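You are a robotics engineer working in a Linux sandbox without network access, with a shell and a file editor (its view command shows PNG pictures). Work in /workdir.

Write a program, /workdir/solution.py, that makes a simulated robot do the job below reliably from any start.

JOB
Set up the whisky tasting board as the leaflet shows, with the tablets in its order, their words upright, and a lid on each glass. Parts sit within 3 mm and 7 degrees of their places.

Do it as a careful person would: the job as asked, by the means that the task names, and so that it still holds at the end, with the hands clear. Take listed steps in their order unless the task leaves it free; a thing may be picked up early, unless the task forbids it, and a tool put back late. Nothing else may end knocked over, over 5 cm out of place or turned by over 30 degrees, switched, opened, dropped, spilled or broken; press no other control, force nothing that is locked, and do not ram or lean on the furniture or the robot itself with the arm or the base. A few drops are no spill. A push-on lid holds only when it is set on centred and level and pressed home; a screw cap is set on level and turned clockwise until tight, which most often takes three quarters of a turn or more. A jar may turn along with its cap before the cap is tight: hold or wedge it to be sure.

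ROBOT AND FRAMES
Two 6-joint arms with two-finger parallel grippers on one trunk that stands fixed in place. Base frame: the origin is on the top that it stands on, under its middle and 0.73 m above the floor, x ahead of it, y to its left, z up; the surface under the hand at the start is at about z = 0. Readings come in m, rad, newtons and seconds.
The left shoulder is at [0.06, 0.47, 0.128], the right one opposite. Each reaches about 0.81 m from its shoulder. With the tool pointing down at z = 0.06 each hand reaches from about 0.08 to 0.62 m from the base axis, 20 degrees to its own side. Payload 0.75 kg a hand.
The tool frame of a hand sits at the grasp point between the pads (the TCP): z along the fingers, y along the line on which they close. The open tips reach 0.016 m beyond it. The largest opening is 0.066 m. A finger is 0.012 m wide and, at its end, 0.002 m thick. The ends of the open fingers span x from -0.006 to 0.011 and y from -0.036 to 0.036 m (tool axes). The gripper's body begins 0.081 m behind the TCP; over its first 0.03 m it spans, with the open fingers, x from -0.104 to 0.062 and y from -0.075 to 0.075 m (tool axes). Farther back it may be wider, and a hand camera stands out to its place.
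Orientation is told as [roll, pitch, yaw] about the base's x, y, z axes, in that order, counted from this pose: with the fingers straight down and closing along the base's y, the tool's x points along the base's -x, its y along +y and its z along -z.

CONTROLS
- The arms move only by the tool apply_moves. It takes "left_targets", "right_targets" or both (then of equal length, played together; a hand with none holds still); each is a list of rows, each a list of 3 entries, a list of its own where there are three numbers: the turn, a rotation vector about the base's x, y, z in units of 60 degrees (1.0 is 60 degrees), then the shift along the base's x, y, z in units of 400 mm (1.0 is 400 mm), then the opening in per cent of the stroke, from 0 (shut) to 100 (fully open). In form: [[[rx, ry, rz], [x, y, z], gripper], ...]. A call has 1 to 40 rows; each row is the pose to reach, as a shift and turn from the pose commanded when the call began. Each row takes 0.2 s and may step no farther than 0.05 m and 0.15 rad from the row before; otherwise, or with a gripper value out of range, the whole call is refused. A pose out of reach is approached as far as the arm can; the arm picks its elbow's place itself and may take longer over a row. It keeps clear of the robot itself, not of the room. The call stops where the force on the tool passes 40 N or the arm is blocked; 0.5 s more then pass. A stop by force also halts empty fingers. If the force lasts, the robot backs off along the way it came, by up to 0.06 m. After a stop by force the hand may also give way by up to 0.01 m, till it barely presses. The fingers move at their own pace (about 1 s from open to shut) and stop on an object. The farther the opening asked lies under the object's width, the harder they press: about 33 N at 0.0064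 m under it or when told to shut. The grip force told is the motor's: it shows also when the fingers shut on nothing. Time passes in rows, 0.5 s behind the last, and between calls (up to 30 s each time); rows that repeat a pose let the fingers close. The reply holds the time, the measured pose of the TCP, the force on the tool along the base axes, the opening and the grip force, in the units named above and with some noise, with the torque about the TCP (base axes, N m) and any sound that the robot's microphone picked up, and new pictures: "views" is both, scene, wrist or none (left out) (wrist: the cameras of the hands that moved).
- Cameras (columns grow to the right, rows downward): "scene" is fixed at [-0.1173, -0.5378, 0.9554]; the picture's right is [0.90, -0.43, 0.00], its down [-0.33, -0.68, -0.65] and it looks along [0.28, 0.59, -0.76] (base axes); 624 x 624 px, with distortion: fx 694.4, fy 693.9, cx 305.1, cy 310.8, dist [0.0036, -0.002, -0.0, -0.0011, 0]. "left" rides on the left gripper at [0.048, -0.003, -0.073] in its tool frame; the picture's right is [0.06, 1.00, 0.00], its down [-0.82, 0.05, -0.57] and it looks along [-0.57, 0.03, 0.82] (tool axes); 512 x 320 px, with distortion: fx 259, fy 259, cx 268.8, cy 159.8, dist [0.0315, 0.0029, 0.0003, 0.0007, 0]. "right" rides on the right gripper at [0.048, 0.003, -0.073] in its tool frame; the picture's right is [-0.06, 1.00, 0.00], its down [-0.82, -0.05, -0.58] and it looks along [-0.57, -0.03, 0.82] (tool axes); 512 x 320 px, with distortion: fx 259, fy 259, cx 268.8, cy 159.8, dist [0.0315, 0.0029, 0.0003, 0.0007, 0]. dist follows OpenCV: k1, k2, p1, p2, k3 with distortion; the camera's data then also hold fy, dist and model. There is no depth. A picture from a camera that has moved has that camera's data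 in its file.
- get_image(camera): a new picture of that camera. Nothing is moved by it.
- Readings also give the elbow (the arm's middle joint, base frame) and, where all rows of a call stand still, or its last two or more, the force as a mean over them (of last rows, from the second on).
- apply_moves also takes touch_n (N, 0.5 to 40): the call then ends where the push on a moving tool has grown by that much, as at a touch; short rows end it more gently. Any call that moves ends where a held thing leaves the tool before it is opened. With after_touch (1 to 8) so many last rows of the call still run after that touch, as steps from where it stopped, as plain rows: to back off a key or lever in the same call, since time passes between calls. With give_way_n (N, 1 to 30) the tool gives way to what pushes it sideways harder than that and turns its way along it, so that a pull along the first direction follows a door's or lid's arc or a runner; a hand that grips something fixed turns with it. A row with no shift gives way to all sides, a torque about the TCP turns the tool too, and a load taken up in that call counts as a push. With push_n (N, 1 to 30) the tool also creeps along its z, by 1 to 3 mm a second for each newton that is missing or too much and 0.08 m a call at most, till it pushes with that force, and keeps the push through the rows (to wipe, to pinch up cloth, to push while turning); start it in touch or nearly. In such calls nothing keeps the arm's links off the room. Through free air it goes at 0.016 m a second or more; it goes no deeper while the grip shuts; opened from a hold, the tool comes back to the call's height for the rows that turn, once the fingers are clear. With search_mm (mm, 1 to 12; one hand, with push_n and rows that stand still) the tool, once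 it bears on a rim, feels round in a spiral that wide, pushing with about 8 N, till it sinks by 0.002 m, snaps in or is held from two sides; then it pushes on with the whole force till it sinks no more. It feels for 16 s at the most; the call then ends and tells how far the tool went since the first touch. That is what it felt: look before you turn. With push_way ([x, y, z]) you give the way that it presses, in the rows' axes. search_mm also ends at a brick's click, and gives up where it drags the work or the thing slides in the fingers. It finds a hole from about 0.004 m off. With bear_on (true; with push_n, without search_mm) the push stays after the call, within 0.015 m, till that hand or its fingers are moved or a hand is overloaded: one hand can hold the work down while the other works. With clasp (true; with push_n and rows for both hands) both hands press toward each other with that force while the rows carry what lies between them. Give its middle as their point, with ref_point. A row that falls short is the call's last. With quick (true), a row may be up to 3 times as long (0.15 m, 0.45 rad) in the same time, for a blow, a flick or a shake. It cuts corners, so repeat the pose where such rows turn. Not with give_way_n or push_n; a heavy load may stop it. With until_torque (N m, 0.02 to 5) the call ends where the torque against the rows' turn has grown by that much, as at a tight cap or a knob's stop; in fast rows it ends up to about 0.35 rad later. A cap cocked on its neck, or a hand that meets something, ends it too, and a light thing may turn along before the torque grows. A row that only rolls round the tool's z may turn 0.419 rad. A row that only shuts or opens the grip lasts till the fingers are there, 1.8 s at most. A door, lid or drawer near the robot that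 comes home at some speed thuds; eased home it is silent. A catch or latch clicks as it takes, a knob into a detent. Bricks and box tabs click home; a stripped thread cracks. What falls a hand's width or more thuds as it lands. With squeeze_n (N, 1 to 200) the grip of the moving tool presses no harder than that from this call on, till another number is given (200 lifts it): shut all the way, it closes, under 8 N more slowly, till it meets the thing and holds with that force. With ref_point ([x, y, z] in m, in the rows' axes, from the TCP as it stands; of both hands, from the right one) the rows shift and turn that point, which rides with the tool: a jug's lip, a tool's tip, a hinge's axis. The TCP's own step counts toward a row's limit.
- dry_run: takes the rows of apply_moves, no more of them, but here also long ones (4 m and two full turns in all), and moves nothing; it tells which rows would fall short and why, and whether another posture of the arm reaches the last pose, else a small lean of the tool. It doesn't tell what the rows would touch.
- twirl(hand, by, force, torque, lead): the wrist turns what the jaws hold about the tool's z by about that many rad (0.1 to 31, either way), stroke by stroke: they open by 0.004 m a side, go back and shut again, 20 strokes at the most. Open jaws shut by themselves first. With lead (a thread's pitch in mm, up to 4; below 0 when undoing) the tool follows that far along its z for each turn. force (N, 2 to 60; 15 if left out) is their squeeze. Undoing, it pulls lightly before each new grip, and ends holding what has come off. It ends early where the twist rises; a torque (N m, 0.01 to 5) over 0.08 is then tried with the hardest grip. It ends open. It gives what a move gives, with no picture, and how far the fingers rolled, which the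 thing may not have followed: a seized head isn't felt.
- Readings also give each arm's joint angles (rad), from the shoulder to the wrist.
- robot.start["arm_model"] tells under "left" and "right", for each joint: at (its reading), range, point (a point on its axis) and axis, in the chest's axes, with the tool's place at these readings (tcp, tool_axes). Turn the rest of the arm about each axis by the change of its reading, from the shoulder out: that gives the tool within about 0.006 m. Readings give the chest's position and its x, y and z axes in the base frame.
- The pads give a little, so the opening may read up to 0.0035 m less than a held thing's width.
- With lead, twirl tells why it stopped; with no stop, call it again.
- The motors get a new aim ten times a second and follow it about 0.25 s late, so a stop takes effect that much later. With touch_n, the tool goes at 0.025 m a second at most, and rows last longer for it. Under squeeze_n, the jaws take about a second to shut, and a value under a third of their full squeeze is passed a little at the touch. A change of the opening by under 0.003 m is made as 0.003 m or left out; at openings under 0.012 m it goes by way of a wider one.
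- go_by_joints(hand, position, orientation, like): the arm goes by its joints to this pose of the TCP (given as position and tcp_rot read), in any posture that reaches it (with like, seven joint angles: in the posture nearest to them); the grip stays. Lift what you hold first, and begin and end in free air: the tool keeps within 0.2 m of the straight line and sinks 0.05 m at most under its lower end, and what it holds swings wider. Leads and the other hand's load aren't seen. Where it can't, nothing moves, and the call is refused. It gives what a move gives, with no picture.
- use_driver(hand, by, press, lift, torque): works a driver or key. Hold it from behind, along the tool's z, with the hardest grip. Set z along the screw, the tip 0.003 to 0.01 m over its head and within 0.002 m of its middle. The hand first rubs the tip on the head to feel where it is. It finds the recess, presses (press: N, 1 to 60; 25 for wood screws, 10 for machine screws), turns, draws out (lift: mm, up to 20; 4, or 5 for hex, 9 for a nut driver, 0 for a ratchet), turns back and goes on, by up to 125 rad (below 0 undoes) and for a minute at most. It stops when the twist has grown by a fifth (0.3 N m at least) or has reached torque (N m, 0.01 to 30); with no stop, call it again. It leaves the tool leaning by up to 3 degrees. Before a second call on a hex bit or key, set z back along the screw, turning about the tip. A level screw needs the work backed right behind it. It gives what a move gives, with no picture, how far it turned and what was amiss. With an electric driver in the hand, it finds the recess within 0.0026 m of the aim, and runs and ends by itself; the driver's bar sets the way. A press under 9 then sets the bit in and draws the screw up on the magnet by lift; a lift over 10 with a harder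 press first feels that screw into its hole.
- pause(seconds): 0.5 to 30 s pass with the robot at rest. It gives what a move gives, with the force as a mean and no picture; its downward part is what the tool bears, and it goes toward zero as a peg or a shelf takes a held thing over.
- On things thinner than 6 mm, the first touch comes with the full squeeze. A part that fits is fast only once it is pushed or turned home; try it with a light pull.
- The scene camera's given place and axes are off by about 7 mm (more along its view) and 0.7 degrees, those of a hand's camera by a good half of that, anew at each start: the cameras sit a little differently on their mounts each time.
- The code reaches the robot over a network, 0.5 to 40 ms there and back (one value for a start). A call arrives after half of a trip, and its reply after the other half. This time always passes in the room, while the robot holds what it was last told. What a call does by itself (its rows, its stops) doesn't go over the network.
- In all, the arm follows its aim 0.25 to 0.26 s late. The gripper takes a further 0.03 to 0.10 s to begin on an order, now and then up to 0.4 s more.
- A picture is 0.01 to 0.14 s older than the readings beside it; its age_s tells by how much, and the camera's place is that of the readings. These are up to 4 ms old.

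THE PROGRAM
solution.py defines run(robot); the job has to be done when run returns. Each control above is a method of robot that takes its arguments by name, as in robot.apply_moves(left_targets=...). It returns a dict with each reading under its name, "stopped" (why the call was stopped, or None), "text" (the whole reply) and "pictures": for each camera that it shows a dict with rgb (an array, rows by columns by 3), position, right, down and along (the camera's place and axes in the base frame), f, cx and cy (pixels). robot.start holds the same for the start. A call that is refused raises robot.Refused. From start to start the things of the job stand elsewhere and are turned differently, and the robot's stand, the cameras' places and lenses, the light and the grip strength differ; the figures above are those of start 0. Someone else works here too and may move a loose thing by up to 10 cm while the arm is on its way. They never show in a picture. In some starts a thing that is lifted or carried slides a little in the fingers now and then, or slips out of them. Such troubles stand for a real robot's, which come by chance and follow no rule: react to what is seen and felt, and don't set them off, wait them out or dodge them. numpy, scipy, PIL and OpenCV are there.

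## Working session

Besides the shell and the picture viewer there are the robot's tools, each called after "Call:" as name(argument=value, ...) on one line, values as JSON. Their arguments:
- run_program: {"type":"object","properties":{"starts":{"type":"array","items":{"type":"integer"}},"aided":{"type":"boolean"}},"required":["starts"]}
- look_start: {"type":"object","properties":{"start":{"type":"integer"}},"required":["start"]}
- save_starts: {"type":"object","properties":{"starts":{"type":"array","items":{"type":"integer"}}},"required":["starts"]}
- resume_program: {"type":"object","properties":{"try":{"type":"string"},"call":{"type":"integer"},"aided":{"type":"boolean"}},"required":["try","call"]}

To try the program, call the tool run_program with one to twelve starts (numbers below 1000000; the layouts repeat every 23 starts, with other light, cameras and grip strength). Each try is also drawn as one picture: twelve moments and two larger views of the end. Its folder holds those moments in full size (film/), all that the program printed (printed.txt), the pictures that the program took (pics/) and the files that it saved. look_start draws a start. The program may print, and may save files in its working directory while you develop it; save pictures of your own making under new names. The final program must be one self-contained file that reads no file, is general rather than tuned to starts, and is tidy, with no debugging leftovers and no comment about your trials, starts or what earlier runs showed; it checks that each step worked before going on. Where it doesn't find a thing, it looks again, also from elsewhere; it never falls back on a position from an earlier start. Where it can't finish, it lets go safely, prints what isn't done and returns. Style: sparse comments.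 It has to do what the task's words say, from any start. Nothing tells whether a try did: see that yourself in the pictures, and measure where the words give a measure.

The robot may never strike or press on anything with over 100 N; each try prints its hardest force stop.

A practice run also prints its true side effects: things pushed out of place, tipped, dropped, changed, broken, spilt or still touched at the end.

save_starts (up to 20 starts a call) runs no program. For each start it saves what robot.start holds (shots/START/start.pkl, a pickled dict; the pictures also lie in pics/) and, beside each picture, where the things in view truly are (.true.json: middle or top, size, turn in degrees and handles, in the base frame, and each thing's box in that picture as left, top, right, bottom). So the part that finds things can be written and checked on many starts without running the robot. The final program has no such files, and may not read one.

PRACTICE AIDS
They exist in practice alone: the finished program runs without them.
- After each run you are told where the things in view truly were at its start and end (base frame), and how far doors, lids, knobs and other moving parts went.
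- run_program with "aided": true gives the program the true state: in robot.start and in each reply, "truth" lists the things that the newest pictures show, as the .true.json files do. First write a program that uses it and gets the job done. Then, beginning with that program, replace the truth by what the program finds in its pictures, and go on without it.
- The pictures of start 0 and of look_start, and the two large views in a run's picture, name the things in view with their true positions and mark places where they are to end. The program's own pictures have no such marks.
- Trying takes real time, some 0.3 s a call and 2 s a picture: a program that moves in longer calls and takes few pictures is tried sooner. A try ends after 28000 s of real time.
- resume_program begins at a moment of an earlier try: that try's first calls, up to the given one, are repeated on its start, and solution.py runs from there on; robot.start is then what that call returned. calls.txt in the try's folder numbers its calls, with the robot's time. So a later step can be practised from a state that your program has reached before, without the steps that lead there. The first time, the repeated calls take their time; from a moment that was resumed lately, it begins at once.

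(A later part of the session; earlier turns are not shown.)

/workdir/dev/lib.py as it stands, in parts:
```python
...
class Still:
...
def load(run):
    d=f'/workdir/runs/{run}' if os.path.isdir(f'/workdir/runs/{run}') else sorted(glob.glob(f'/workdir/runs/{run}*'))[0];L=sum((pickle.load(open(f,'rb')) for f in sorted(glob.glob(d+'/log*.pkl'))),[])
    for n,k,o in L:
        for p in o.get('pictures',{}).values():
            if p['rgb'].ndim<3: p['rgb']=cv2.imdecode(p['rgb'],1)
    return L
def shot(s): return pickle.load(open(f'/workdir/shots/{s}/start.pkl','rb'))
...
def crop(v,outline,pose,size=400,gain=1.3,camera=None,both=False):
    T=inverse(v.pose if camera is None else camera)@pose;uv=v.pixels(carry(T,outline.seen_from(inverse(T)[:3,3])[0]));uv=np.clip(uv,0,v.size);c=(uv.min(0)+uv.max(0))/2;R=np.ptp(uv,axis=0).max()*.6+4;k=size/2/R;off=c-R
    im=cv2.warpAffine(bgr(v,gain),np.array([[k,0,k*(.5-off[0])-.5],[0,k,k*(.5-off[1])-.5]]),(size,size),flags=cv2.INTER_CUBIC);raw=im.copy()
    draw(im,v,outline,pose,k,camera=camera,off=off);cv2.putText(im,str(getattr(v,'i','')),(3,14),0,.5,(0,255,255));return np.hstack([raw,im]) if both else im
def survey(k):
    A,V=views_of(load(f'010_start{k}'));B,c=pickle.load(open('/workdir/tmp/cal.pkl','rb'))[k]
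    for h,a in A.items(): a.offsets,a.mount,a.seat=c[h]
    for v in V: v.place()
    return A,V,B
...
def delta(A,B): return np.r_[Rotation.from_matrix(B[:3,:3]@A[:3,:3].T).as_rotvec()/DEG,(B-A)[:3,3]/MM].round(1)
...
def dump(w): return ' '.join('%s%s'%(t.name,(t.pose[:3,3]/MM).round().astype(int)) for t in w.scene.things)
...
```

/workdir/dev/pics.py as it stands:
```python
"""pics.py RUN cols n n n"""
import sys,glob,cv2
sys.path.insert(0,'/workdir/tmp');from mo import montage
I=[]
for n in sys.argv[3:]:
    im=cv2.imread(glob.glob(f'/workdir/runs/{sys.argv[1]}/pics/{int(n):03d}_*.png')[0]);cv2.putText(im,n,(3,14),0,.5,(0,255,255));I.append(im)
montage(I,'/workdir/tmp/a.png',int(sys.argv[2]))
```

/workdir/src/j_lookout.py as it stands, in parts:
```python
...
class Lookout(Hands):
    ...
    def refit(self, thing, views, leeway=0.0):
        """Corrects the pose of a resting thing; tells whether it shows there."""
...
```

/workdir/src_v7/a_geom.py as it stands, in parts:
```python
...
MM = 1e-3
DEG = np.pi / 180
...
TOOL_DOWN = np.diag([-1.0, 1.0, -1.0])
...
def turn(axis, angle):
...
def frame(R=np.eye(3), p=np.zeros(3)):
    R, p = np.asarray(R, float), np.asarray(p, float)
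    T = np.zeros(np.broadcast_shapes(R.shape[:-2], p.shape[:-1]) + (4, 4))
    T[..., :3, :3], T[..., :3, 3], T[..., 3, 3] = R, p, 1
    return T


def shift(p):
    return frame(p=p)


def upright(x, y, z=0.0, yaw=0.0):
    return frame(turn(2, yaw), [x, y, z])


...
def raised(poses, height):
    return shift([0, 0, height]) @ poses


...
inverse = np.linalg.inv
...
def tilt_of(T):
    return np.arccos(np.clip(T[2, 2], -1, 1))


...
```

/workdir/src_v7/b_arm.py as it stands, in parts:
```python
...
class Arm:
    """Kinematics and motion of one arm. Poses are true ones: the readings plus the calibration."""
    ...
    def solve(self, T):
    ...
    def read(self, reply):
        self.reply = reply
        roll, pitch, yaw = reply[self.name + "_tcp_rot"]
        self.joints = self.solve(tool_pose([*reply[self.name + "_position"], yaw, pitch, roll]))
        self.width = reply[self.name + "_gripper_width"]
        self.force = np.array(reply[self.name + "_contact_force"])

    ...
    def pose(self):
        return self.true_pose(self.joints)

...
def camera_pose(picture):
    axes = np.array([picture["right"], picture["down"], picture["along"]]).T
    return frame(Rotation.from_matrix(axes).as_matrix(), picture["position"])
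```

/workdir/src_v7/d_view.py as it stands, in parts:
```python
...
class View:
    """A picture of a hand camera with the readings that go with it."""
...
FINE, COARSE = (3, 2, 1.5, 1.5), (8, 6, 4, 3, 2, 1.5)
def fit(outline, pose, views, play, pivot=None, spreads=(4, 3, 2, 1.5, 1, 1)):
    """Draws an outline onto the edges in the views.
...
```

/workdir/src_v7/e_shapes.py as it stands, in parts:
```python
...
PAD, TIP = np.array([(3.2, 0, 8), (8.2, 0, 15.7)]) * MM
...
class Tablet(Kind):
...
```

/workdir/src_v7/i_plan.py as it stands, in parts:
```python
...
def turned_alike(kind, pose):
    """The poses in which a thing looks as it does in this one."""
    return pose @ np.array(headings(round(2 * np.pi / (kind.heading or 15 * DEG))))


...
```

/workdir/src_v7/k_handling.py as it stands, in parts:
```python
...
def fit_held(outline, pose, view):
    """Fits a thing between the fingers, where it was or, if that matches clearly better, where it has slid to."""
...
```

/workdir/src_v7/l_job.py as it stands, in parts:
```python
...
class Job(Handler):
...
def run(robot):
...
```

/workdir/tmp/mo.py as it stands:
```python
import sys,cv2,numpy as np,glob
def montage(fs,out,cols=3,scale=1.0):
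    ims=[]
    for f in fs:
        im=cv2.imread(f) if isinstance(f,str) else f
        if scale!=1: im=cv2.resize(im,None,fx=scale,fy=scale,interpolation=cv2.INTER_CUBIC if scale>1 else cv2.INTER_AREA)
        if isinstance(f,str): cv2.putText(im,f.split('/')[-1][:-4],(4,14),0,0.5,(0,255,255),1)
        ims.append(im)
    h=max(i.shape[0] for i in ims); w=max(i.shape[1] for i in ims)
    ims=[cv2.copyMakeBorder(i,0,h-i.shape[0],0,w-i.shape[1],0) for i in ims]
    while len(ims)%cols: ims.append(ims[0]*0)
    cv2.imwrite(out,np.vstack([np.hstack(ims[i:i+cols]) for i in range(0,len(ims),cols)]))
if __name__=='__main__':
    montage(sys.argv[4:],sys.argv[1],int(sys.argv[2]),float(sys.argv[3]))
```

View /workdir/tmp/a.png

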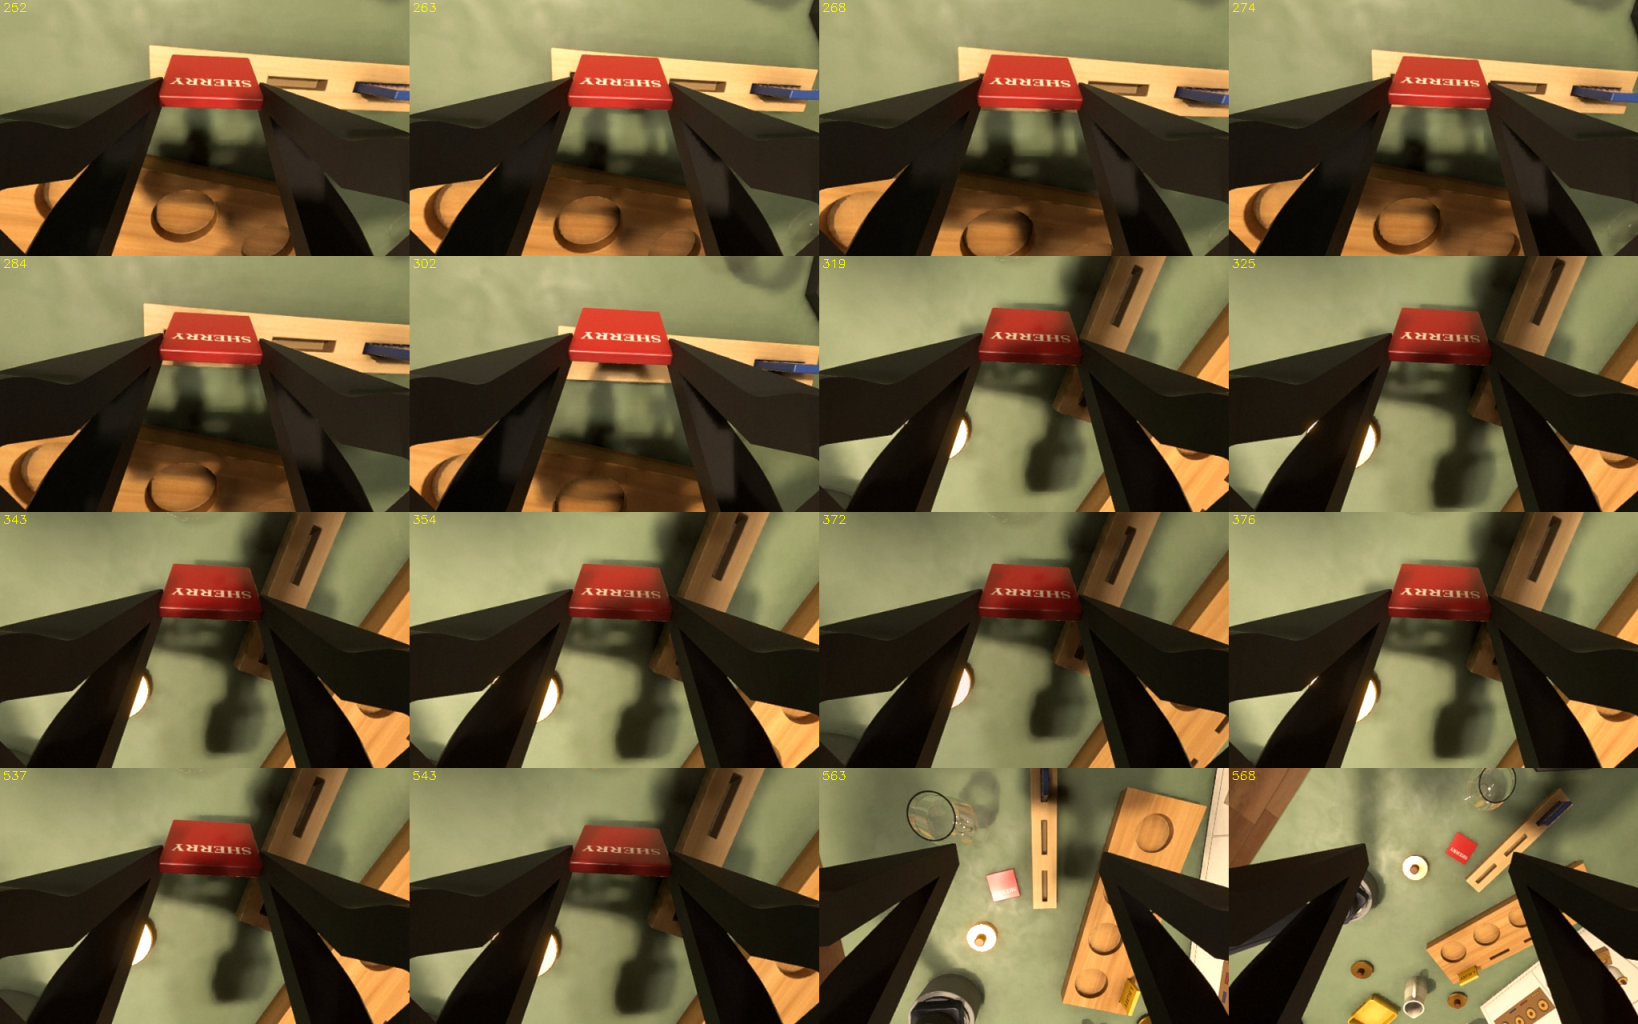

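```bash
cd /workdir && python3 dev/pics.py 032_start405 4 109 112 138 144 147 150 155 169 178 185 197 211 && python3 -c "
import cv2;i=cv2.imread('tmp/a.png');cv2.imwrite('tmp/a.png',cv2.resize(i,None,fx=.8,fy=.8,interpolation=cv2.INTER_AREA))"; cat runs/032_start405/pics/150_left.json | head -c 900; sed -n 1,273p src/d_view.py
```

```text
{"position": [0.3349, 0.0928, 0.178], "right": [-0.2049, -0.9785, 0.0255], "down": [-0.9259, 0.2021, 0.3192], "along": [-0.3176, 0.0417, -0.9473], "f": 259.0, "cx": 268.8, "cy": 159.8, "fy": 259.0, "dist": [0.0315, 0.0029, 0.0003, 0.0007, 0], "model": "radial", "age_s": 0.035}

# ---------------------------------------------------------------- pictures

STEP, FALL, DARK_LINE, THIN_LINE, ANY_LINE = range(5)
FINGER_OUTLINE = np.array([[20.3, 29.0, -45], [8.7, 0.2, 15.6], [-1.15, -0.2, 14.5], [-23.3, 6.0, -45]]) * MM


def sample(image, uv):
    flat = uv.astype(np.float32).reshape(uv.shape[0], -1, 2)
    values = cv2.remap(image, flat, None, cv2.INTER_LINEAR, borderMode=cv2.BORDER_REPLICATE)
    return values.reshape(uv.shape[:-1] + image.shape[2:])


def blur(image, sigma):
    return cv2.GaussianBlur(image, (0, 0), sigma)


def hues(colours):
    """Red and blue against green, on a log scale."""
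    return np.log((colours[..., ::2] + 6) / (colours[..., 1:2] + 6))


def finger_outlines(width):
    return [(FINGER_OUTLINE + [0, width / 2, 0]) * [1, side, 1] for side in (1, -1)]


def contrast(change, colour):
    """Strength of a change of colour; one of hue counts more than one of light."""
    level = norm(colour, axis=-1) + 25
    light = (change * colour).sum(-1) / (level - 24.9)
    return np.sqrt(0.6 * light ** 2 + 6 * np.maximum((change ** 2).sum(-1) - light ** 2, 0)) / level


class View:
    """A picture of a hand camera with the readings that go with it."""

    def __init__(self, arm, picture):
        self.arm, self.joints, self.width = arm, arm.joints, arm.width
        self.image = blur(picture["rgb"].astype(np.float32), 0.7)
        self.focal = np.array([picture["f"], picture.get("fy", picture["f"])], np.float32)
        self.centre = np.array([picture["cx"], picture["cy"]], np.float32)
        self.lens = np.float32(picture["dist"])
        self.place()

    def place(self, spare=0.0):
        """Takes over the arm's present calibration. With spare, edges that touch the fingers' insides stay in sight."""
        self.tool = self.arm.true_pose(self.joints)
        self.pose = self.tool @ self.arm.mount
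        self.size, self.free, self.maps = np.array(self.image.shape[1::-1]), np.ones(self.image.shape[:2], np.uint8), {}
        for outline in finger_outlines(self.width + 2 * spare):
            self.hide(carry(self.tool, outline), 4)

    def copy(self, shrink=1, spare=0.0):
        """The same view with nothing but the fingers left out, its picture so many times smaller."""
        view = copy.copy(self)
        view.image = cv2.resize(self.image, None, fx=1 / shrink, fy=1 / shrink, interpolation=cv2.INTER_AREA)
        view.focal, view.centre = self.focal / shrink, (self.centre + 0.5) / shrink - 0.5
        view.place(spare)
        return view

    def hide(self, points, margin):
        """Leaves out the part of the picture that a convex thing covers."""
        points = carry(inverse(self.pose), points)
        points = points[points[:, 2] > 8 * MM]
        if len(points) > 2:
            hull = cv2.convexHull(np.clip(self.pixels(points), -4000, 4000).astype(np.int32))
            cv2.fillConvexPoly(self.free, hull, 0)
            cv2.polylines(self.free, [hull], True, 0, 2 * margin)

    def pixels(self, points):
        """Where points given in the camera's frame show."""
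        z = np.maximum(points[..., 2], 1e-3)
        x, y = points[..., 0] / z, points[..., 1] / z
        k1, k2, p1, p2, _ = self.lens
        rr = np.minimum(x * x + y * y, 3)
        gain = 1 + rr * (k1 + rr * k2) + 2 * (p1 * y + p2 * x)
        return np.stack([x * gain + p2 * rr, y * gain + p1 * rr], -1) * self.focal + self.centre

    def project(self, points):
        return self.pixels(carry(inverse(self.pose), points))

    def shows(self, uv):
        inside = (uv[..., 0] > 2) & (uv[..., 1] > 2) & (uv[..., 0] < self.size[0] - 3) & (uv[..., 1] < self.size[1] - 3)
        u, v = (np.where(inside, uv[..., i] + 0.5, 0).astype(np.int32) for i in (0, 1))
        return inside & (self.free[v, u] > 0)

    def edges_near(self, uv, normals, kinds, scale, spread):
        """How far along each normal the nearest fitting edge lies, and how clear it is."""
        half = np.select([kinds < DARK_LINE, kinds == THIN_LINE], [0.5, 1.5], np.clip(1.1 * MM * scale, 1.5, 6))[:, None, None]
        ticks = np.arange(-2.5 * spread - 1.5, 2.5 * spread + 1.6, 0.5)
        spots = uv[:, None] + normals[:, None] * ticks[:, None]
        along = normals[:, None, ::-1] * [1, -1]

        def strip(across):
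            return sum(sample(self.image, spots + normals[:, None] * across + along * k) for k in (-1, 0, 1)) / 3

        before, after = strip(-half), strip(half)
        colour = (before + after).mean(1, keepdims=True) / 2
        fall = (before - after)[..., 0] / (colour[..., 0] + 15)
        kind = kinds[:, None]
        strength = np.where(kind == FALL, fall, contrast(before - after, colour))
        if (kinds >= DARK_LINE).any():
            middle = (strip(-half / 3) + strip(half / 3)).mean(-1) / 2
            level = colour.mean(-1) + 15
            dip, uneven = ((before + after).mean(-1) / 2 - middle) / level, 0.3 * abs((before - after).mean(-1)) / level
            strength = np.where(kind < DARK_LINE, strength, (np.where(kind == ANY_LINE, abs(dip), dip) - uneven) / 2)
        low, mid, high = strength[:, :-2], strength[:, 1:-1], strength[:, 2:]
        peaks = (mid >= low) & (mid > high) & (mid > 0.015)
        merit = peaks * np.sqrt(np.clip(mid, 0, 0.2)) * np.exp(-0.5 * (ticks[1:-1] / spread / 1.5) ** 2)
        pick = np.arange(len(uv)), merit.argmax(1)
        low, mid, high = low[pick], mid[pick], high[pick]
        offsets = ticks[1:-1][pick[1]] + 0.25 * (low - high) / np.minimum(low - 2 * mid + high, -1e-6)
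        return offsets * peaks[pick], peaks[pick] * np.clip(mid / 0.06, 0, 1)

    def edge_map(self, lines, tolerance):
        """For eight directions, how clear an edge or a dark line there is near each pixel."""
        if (lines, tolerance) not in self.maps:
            image = self.image
            if lines:
                grey = image.mean(-1)
                xx, xy, yy = (cv2.Sobel(grey, -1, a, 2 - a) / 4 for a in (2, 1, 0))
                strength = np.maximum(np.sqrt((xx - yy) ** 2 + 4 * xy ** 2) - 0.5 * np.maximum(-xx - yy, 0) * 4, 0)
                strength *= (xx + yy > 0) / (blur(grey, 2) + 15) / 0.1
            else:
                dx, dy = cv2.Sobel(image, -1, 1, 0) / 8, cv2.Sobel(image, -1, 0, 1) / 8
                xx, yy = contrast(dx, image) ** 2, contrast(dy, image) ** 2
                xy = (contrast(dx + dy, image) ** 2 - xx - yy) / 2
                xx, xy, yy = blur(xx, 0.8), blur(xy, 0.8), blur(yy, 0.8)
                strength = ((xx - yy) ** 2 + 4 * xy ** 2) ** 0.25 / 0.08
            strength = np.clip(strength * 1.15 - 0.15, 0, 1) * self.free
            double = np.arctan2(2 * xy, xx - yy)
            disc = cv2.getStructuringElement(cv2.MORPH_ELLIPSE, (2 * tolerance + 1,) * 2)
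            layers = []
            for k in range(8):
                layer = strength * np.clip(2.5 * np.cos(double - k * np.pi / 4) - 1.2, 0, 1)
                layer = blur(cv2.dilate(layer, disc), 0.6 * tolerance)
                layers.append(255 * layer * (1 - 0.7 * blur(layer, 4 + 2 * tolerance)))
            self.maps[lines, tolerance] = np.array(layers).astype(np.uint8)
        return self.maps[lines, tolerance]


# ---------------------------------------------------------------- outlines and their fit

class Outline:
    """The edges that a shape shows from a given eye point. Its core, a cylinder's radius and height, hides what is behind it."""

    def __init__(self, core=None):
        self.creases, self.flanks, self.tubes, self.core = np.zeros((0, 15)), np.zeros((0, 5)), np.zeros((0, 8)), core

    def sweep(self, corners, origins, outward, up, kind=STEP, inner=False):
        """Adds the creases of an anticlockwise profile at each station; inner ones show within the silhouette too."""
        corners = np.array(corners, float) * MM
        sides = unit(np.diff(corners, axis=0))[:, ::-1] * [1, -1]
        axes = np.stack(np.broadcast_arrays(outward, up, origins)[:2], 1)
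        for corner, first, second in zip(corners[1:-1], sides, sides[1:]):
            parts = [origins + corner @ axes, np.cross(axes[:, 0], axes[:, 1]), first @ axes, second @ axes]
            flags = [kind, inner, first[0] * second[1] > first[1] * second[0]]
            self.creases = np.vstack([self.creases, np.c_[np.hstack(parts), np.tile(flags, (len(axes), 1))]])
        return self

    def rims(self, corners, count=40, centre=(0, 0, 0), **options):
        return self.sweep(corners, np.tile(np.array(centre, float) * MM, (count, 1)), circle(1, 0, count), Z, **options)

    def straight(self, corners, first, last, outward, up, count, **options):
        origins = np.linspace(first, last, count) * MM
        return self.sweep(corners, origins, np.array(outward, float), np.array(up, float), **options)

    def flank(self, profile, count, kind=STEP):
        """Adds the sides of a turned body with this profile of radii and heights."""
        points, tangents = along_curve(np.array(profile, float) * MM, count)
        self.flanks = np.vstack([self.flanks, np.c_[points, tangents[:, 1], -tangents[:, 0], np.full(count, kind)]])
        return self

    def tube(self, path, radius, count, kind=STEP):
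        points, tangents = along_curve(np.array(path, float) * MM, count)
        self.tubes = np.vstack([self.tubes, np.c_[points, tangents, np.tile([radius * MM, kind], (count, 1))]])
        return self

    def seen_from(self, eye):
        """Points on the edges, the outward normals of their planes of sight, and their kinds."""
        points, tangents, first, second = (self.creases[:, k:k + 3] for k in (0, 3, 6, 9))
        rays = points - eye
        front = [(rays * normal).sum(1) < 0 for normal in (first, second)]
        planes = unit(np.cross(rays, tangents))
        outward = np.where((front[0] & front[1])[:, None], first, first + second)
        planes *= np.sign((planes * outward).sum(1, keepdims=True))
        keep = np.where(front[0] == front[1], front[0] * self.creases[:, 13], self.creases[:, 14]) > 0
        found = [np.c_[points, planes, self.creases[:, 12]][keep]]
        r, z, nr, nz, kinds = self.flanks.T
        cosine = (nr * r - nz * (eye[2] - z)) / (nr * np.hypot(eye[0], eye[1]) + 1e-12)
        centres, radii = self.tubes[:, :3], self.tubes[:, 6:7]
        across = unit(np.cross(centres - eye, self.tubes[:, 3:6]))
        for side in (1, -1):
            angle = np.arctan2(eye[1], eye[0]) + side * np.arccos(np.clip(cosine, -1, 1))
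            c, s = np.cos(angle), np.sin(angle)
            found.append(np.c_[r * c, r * s, z, nr * c, nr * s, nz, kinds][abs(cosine) < 0.95])
            found.append(np.c_[centres + side * radii * across, side * across, self.tubes[:, 7]][(radii[:, 0] > 0) | (side > 0)])
        found = np.vstack(found)
        if self.core:
            x, y, z = (found[:, :3] / MM + unit(eye - found[:, :3]) * np.arange(4, 80, 4)[:, None, None]).T
            found = found[~((np.hypot(x, y) < self.core[0]) & (z > 0) & (z < self.core[1])).any(1)]
        return found[:, :3], found[:, 3:6], found[:, 6].astype(int)


def along_curve(corners, count):
    lengths = np.r_[0, np.cumsum(norm(np.diff(corners, axis=0), axis=1))]
    curve = make_interp_spline(lengths, corners, min(2, len(corners) - 1))
    at = (np.arange(count) + 0.5) / count * lengths[-1]
    return curve(at), unit(curve(at, 1))


Fit = namedtuple("Fit", "pose support closeness count weight")
FINE, COARSE = (3, 2, 1.5, 1.5), (8, 6, 4, 3, 2, 1.5)


def fit(outline, pose, views, play, pivot=None, spreads=(4, 3, 2, 1.5, 1, 1)):
    """Draws an outline onto the edges in the views.

    play is how far the pose may be off, in degrees and mm about the pivot. The result tells what share
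    of the edge points found an edge, how closely, how many were in sight, and how well they fix the pose.
    """
    pivot = pose if pivot is None else pivot
    local = inverse(pivot) @ pose
    prior = np.diag(1 / (np.array(play, float) * np.repeat([DEG, MM], 3)) ** 2)
    change = np.zeros(6)
    for spread in spreads:
        placed, rows = twist(change) @ local, [np.zeros((0, 8))]
        for view in views:
            T = inverse(view.pose) @ pivot @ placed
            points, planes, kinds = outline.seen_from(inverse(T)[:3, 3])
            seen, facing = carry(T, points), planes @ T[:3, :3].T
            uv = view.pixels(seen)
            ok = view.shows(uv) & (seen[:, 2] > 15 * MM)
            if ok.any():
                scale = view.focal[0] / seen[ok, 2]
                offsets, clarity = view.edges_near(uv[ok], unit(facing[ok, :2]), kinds[ok], scale, spread)
                lever, push = carry(placed, points[ok]) - change[3:], planes[ok] @ placed[:3, :3].T
                gain = scale / norm(facing[ok, :2], axis=1)
                rows.append(np.c_[np.c_[np.cross(lever, push), push] * gain[:, None], offsets, clarity])
        rows = np.vstack(rows)
        slopes, offsets, clarity = rows[:, :6], rows[:, 6], rows[:, 7]
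        step = np.zeros(6)
        for width in np.array([2, 1.4, 1, 1, 1]) * spread * 0.6:
            trust = clarity / (1 + ((offsets - slopes @ step) / width) ** 2) ** 2 / (0.3 + 0.3 * spread) ** 2
            weight = slopes.T @ (slopes * trust[:, None])
            step = np.linalg.solve(weight + prior, slopes.T @ (trust * offsets) - prior @ change)
        change = change + step
    misses, shares = abs(offsets - slopes @ step), np.minimum(2 * clarity, 1) / max(len(rows), 1)
    return Fit(pivot @ twist(change) @ local, shares @ (misses < spread), shares @ np.exp(-misses ** 2), len(rows), weight)


def match(outline, pose, moves, views, tolerance, most=70):
    """For each move of a pose, how well the outline lies on edges, and in how many views."""
    total, sight = np.zeros((2, len(moves)))
    for view in views:
        back = inverse(view.pose)
        T = back @ pose
        points, planes, kinds = outline.seen_from(inverse(T)[:3, 3])
        keep = np.flatnonzero(kinds < THIN_LINE)
        keep = keep[np.linspace(0, len(keep) - 1, min(most, len(keep))).astype(int)]
        if T[2, 3] < 0.02 or (abs(view.pixels(carry(T, points)) - view.size / 2) > view.size / 2 + 60).any(1).all():
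            continue
        facing = planes[keep] @ T[:3, :3].T
        layer = np.rint(np.arctan2(facing[:, 1], facing[:, 0]) / (np.pi / 8)).astype(int) % 8
        uv = view.pixels(carry(np.float32(back @ moves @ pose), np.float32(points[keep])))
        ok = view.shows(uv)
        u, v = (np.where(ok, uv[..., i] + 0.5, 0).astype(np.int32) for i in (0, 1))
        for lines in set(kinds[keep] == DARK_LINE):
            values = view.edge_map(bool(lines), tolerance)[layer, v, u] * (ok & ((kinds[keep] == DARK_LINE) == lines))
            total += values.mean(1) / 255
        sight += ok.mean(1)
    return total, sight
```

View /workdir/tmp/a.png

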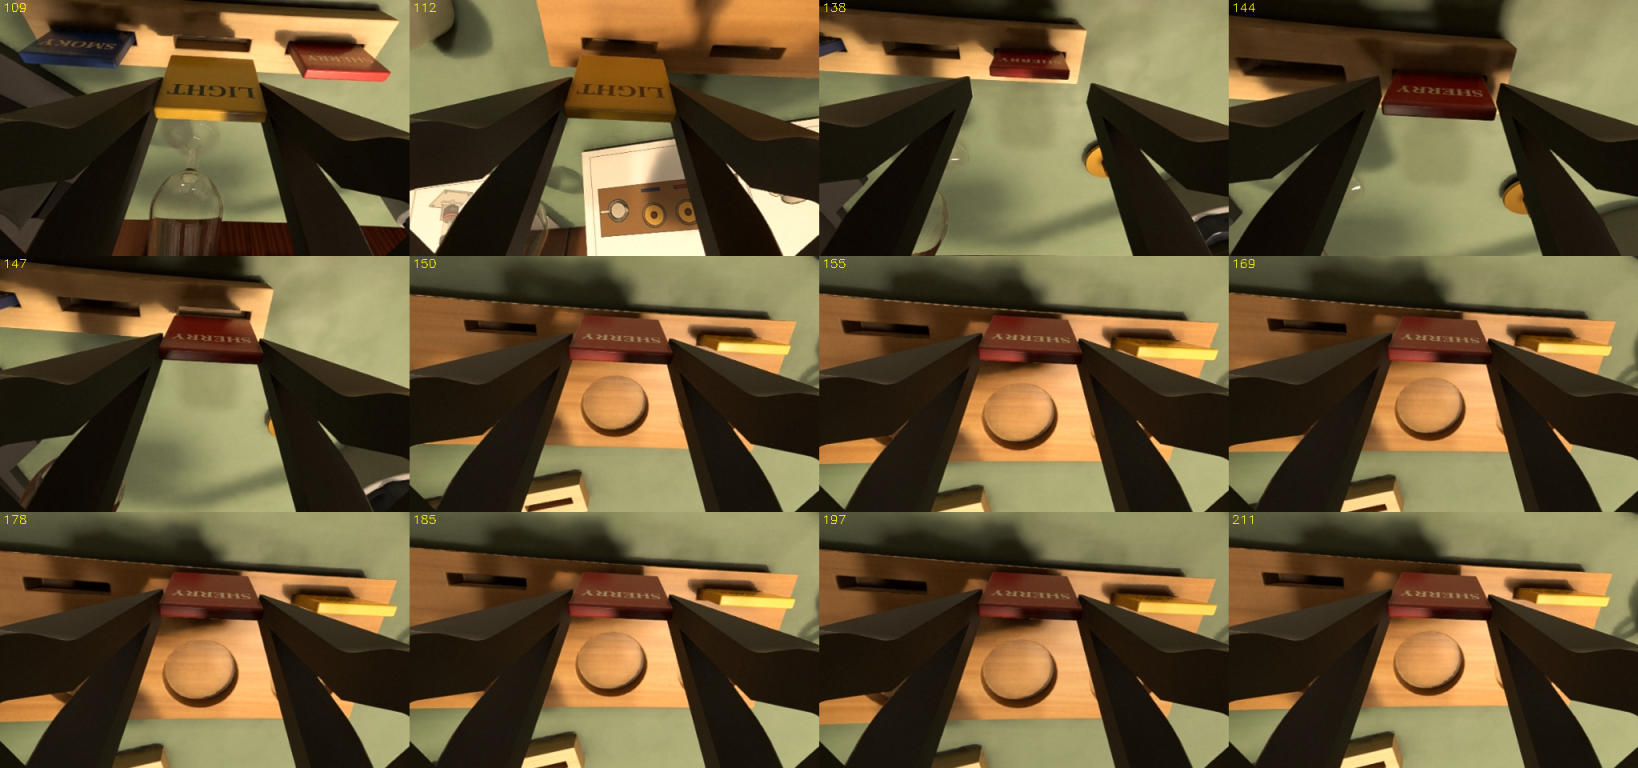

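```bash
cd /workdir && cat > tmp/t6.py <<'E'
exec(open('/workdir/dev/lib.py').read())
arm=Arm(Still(shot(14)),'left')
def view(n,w,run='032_start405'):
    p=json.load(open(f'runs/{run}/pics/{n:03d}_left.json'));p['rgb']=cv2.imread(f'runs/{run}/pics/{n:03d}_left.png')[...,::-1];arm.width=w*MM;v=View(arm,p);v.i=n;return v
if __name__=='__main__':
    v=view(144,54);g=shift(PAD)@frame(TOOL_DOWN)@upright(0,0,-.031,np.pi/2)
    f=max((fit(Tablet.outline,v.tool@shift(PAD)@frame(turn(1,a*DEG))@shift(-PAD)@g,[v],(.3,.3,3,3,3,1),spreads=COARSE) for a in (0,)),key=lambda f:f.closeness);P=P0=f.pose
    ims=[crop(v,Tablet.outline,P,330,1.6)];print(f.support,delta(g,inverse(v.tool)@P))
    for n in (147,150,155,169,252,319,543):
        v=view(n,43.1);f=fit_held(Tablet.in_hand,P,v);P=f.pose;ims.append(crop(v,Tablet.in_hand,P,330,1.6));print(n,delta(inverse(v.tool)@P0,inverse(v.tool)@P))
    montage(ims,'tmp/a.png',4)
E
python3 tmp/t6.py
```

```text
0.5598400930563608 [ 0.  -0.   0.1  0.7  1.6 -0.3]
  slid? 0.30 64 0.78 77 [ -2.2   4.8  -0.9  -4.1  -1.8 -18.5]
147 [ 1.3  2.5  0.5  3.2 -1.6 16.4]
  slid? 0.76 77 0.76 77 [0. 0. 0. 0. 0. 0.]
150 [ 2.1  2.5  0.9  3.7 -2.  15.6]
  slid? 0.76 77 0.76 77 [0. 0. 0. 0. 0. 0.]
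155 [ 2.2  2.4  1.   3.8 -2.1 15.3]
  slid? 0.76 76 0.76 76 [0. 0. 0. 0. 0. 0.]
169 [ 2.8  2.1  1.   3.4 -2.4 15.4]
  slid? 0.56 75 0.97 70 [-2.2  5.1 -1.  -6.8 -3.5  6. ]
252 [ 2.   5.5 -0.2  8.9 -4.   8.3]
  slid? 0.92 71 0.94 71 [-0.5 -0.3 -0.1 -0.2  0.   0.7]
319 [ 1.1  7.1 -0.2 10.2 -3.4  8.9]
  slid? 0.62 75 0.88 71 [ 1.4 -6.7  0.7  3.4  0.5  1.5]
543 [ 0.3  3.  -0.9  6.8 -2.9 10.4]
```

View /workdir/tmp/a.png

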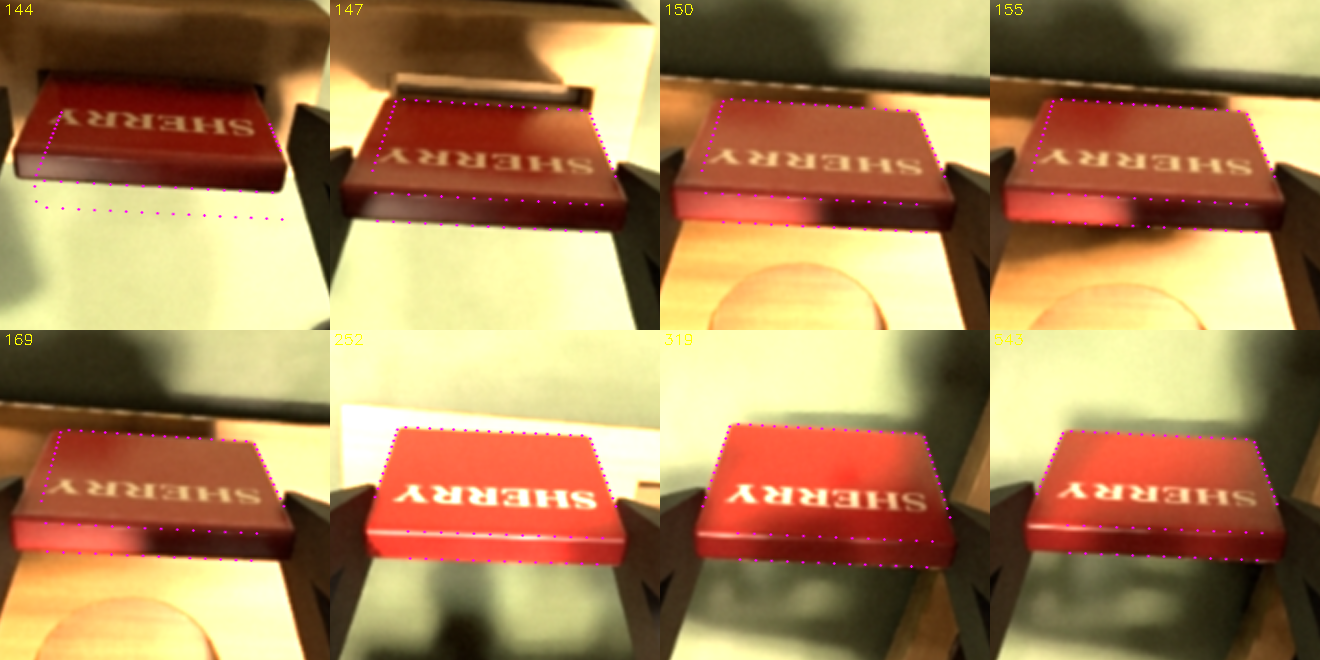

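```bash
cd /workdir && cat >> dev/lib.py <<'E'
def rebuilt(run,upto):
    """a Job as after the survey of a final build's run, from its saved pictures; J.view(n,width) gives later views"""
    global note
    old,note=note,lambda*a:0
    J=Job(Still(shot(int(run.split('start')[1])%23)));A={a.name:a for a in J.arms}
    def view(n,w=66):
        f=glob.glob(f'/workdir/runs/{run}/pics/{n:03d}_*.json')[0];a=A[f[:-5].split('_')[-1]];p=json.load(open(f));p['rgb']=cv2.imread(f[:-4]+'png')[...,::-1]
        a.width=w*MM;a.joints=a.solve(camera_pose(p)@inverse(a.given_mount));v=View(a,p);v.i=n;return v
    W=[view(n) for n in range(1,upto+1) if glob.glob(f'/workdir/runs/{run}/pics/{n:03d}_*.json')]
    J.look_round=lambda:list(W);J.look_at_board=lambda*a:[];J.survey();J.view=view;note=old
    return J
E
cat > tmp/t6.py <<'E'
exec(open('/workdir/dev/lib.py').read())
J=rebuilt('032_start405',96);print(dump(J));t=[t for t in J.scene.things if t.tint=='red'][0]
J.refit(t,[J.view(138,54)]);v=J.view(144,54);J.refit(t,[v],.14);g=g0=inverse(v.tool)@t.pose;print(g0[:3,3]/MM)
ims=[crop(v,Tablet.outline,t.pose,330,1.6)]
for n in (147,150,155,169,178,185,197,211,219,226,234,243,249,252,263,268,302,319,325,343,543):
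    v=J.view(n,43.1);f=fit_held(Tablet.in_hand,v.tool@g,v);g=inverse(v.tool)@f.pose
    if n in(147,150,155,185,252,319,343): ims.append(crop(v,Tablet.in_hand,f.pose,330,1.6))
    print(n,delta(g0,g),f.pose[:3,3]/MM,round(tilt_of(f.pose)/DEG))
montage(ims,'tmp/a.png',4)
E
python3 tmp/t6.py | grep -v slid
```

```text
yellow tablet[162 270   5] red tablet[162 200   5] blue tablet[161 340   5] glass[ 435 -107   -1] glass[320 459   1] glass[ 54 283   1] lid[ 61 116   2] lid[ 129 -147    2] lid[355 -67   1] jug[250 -98   2]
refit red tablet [0.97, 0.97] 64 [ 0.  -0.1  1.   0.6  0.5  1.4] 
refit red tablet [0.98, 0.96] 56 [-0.1 -0.  -0.3 -0.4 -0.2 -0.1] 
[ 3.06 -0.37 39.57]
147 [-0.8  0.9 -0.2  0.2  0.6  1.1] [162.44 200.66  39.61] 1
150 [-0.3 -0.1 -0.2  0.2  0.4  9. ] [323.9   97.67  47.17] 15
155 [-0.1 -0.1 -0.   0.1  0.4  9.3] [322.55  95.3   29.38] 15
169 [-0.1 -1.   0.2 -0.9  0.6 10.9] [322.3  95.4  38.4] 14
178 [ 0.6 -1.2  0.3 -0.4  0.   9.7] [323.22  95.34  29.84] 15
185 [ 0.  -1.   0.1 -0.8  0.5 10.6] [320.62  96.1   38.09] 15
197 [ 0.6 -1.2  0.5 -0.4  0.   9.4] [322.17  95.47  28.46] 15
211 [ 0.9 -1.3  0.4 -0.4 -0.3  9.1] [320.3   96.22  40.4 ] 14
219 [ 0.9 -1.2  0.3 -0.4 -0.3  9. ] [322.6   94.83  30.71] 15
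226 [ 0.9 -1.3  0.4 -0.4 -0.3  9.1] [320.5   96.47  41.01] 15
234 [ 0.8 -1.2  0.4 -0.3 -0.3  9. ] [322.42  94.58  30.58] 15
243 [ 1.2 -0.9 -0.  -0.5 -0.5  8.7] [152.43 203.1   40.17] 15
249 [ 1.3  4.4 -0.3  3.1 -0.4  8.2] [152.3  202.04  22.31] 21
252 [ 1.3  4.9 -0.4  3.5 -0.4  7.9] [150.67 201.84  39.65] 21
263 [ 1.1  4.8 -0.5  3.6 -0.4  7.8] [149.64 205.07  39.99] 25
268 [ 1.   4.8 -0.5  3.6 -0.4  7.8] [148.91 204.85  25.83] 25
302 [ 0.6  6.5 -0.1  4.7  0.   8.9] [137.74 202.54  43.03] 34
319 [ 0.4  6.5 -0.4  4.8  0.2  8.5] [ 93.54 220.11  55.03] 34
325 [ 0.4  6.6 -0.1  4.8  0.2  8.4] [ 92.99 219.42  43.01] 35
343 [ 0.3  6.5 -0.3  4.8  0.2  8.5] [ 92.8  220.35  56.91] 36
543 [-0.4  2.4 -1.   1.4  0.7 10. ] [ 94.87 218.41  44.25] 31
```

View /workdir/tmp/a.png

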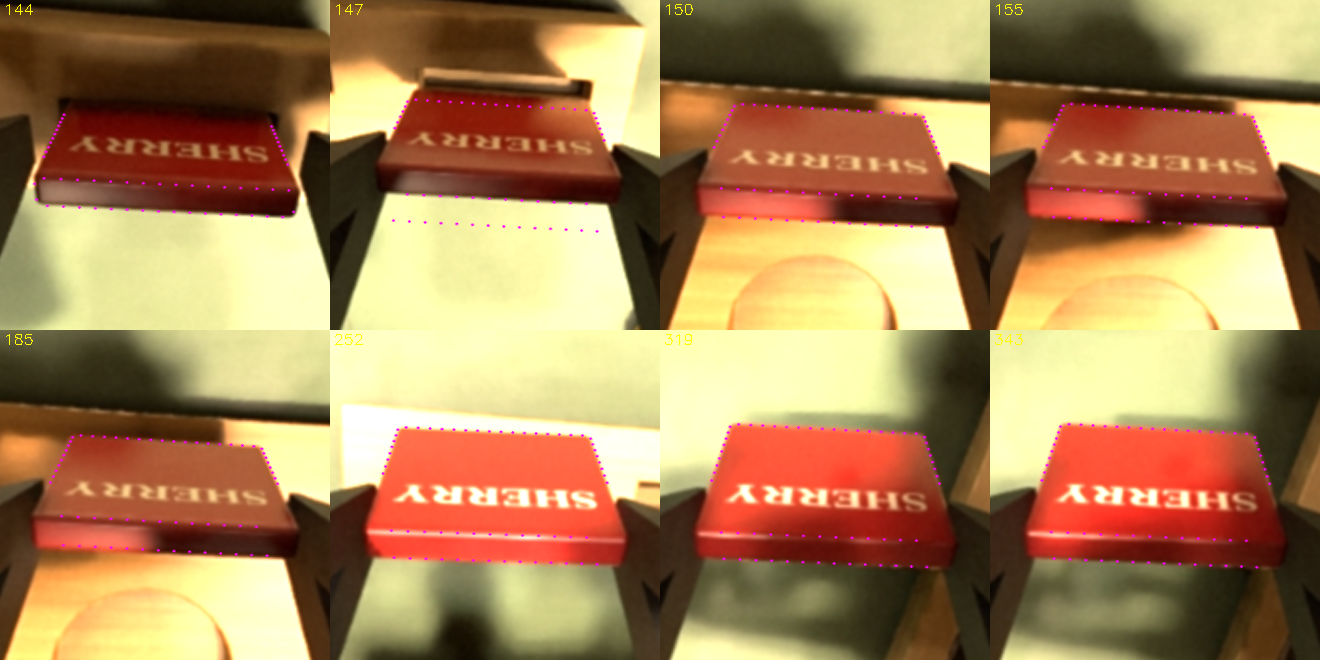

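```bash
cd /workdir && cat > tmp/t7.py <<'E'
exec(open('/workdir/dev/lib.py').read())
J=rebuilt('032_start405',96);t=[t for t in J.scene.things if t.tint=='red'][0];origin=t.pose
J.refit(t,[J.view(138,54)]);v=J.view(144,54);J.refit(t,[v],.14);g0=inverse(v.tool)@t.pose
ims=[];cases=[(J.view(147,43.1),g0)]
for n,goal,h in ((155,J.scene.goal(J.scene.places[1]),22),(197,J.scene.goal(J.scene.places[1]),22),(268,origin,17),(284,origin,17)):
    v=J.view(n,43.1);g=max(inverse(v.tool)@turned_alike(Tablet,raised(goal,h*MM)),key=lambda g:g[:3,0]@g0[:3,0]);print(n,delta(g0,g));cases.append((v,g))
    f=fit_held(Tablet.in_hand,v.tool@g,v);ims+=[crop(v,Tablet.in_hand,v.tool@g,330,1.6),crop(v,Tablet.in_hand,f.pose,330,1.6)]
montage(ims,'tmp/a.png',4)
for a in J.arms: a.robot=a.reply=None
pickle.dump((g0,cases,{n:J.view(n,43.1) for n in (150,169,178,185,211,243,252,302,319,343)}),open('tmp/slid405.pkl','wb'))
E
python3 tmp/t7.py
```

```text
refit red tablet [0.97, 0.97] 64 [ 0.  -0.1  1.   0.6  0.5  1.4] 
refit red tablet [0.98, 0.96] 56 [-0.1 -0.  -0.3 -0.4 -0.2 -0.1] 
155 [  2.9 -15.1   0.9  -8.8  -2.9   5.1]
  slid? 0.80 70 0.80 69 [-0.1  0.   0.  -0.  -0.   0.1]
197 [  4.1 -15.9   1.2  -8.6  -3.1   4.3]
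  slid? 0.73 66 0.96 72 [ 2.3 10.6  0.  -8.6  2.  -2.5]
268 [ 10.5 -18.7   3.   -9.6  -6.7   6.2]
  slid? 0.76 67 0.87 69 [-1.9 -7.3 -0.8 11.6 -0.7 -4. ]
284 [  7.9 -18.6   2.4 -10.1  -4.9   7.7]
  slid? 0.71 76 0.73 71 [ 1.3 -0.1  0.2 -0.1 -1.2  1.7]
```

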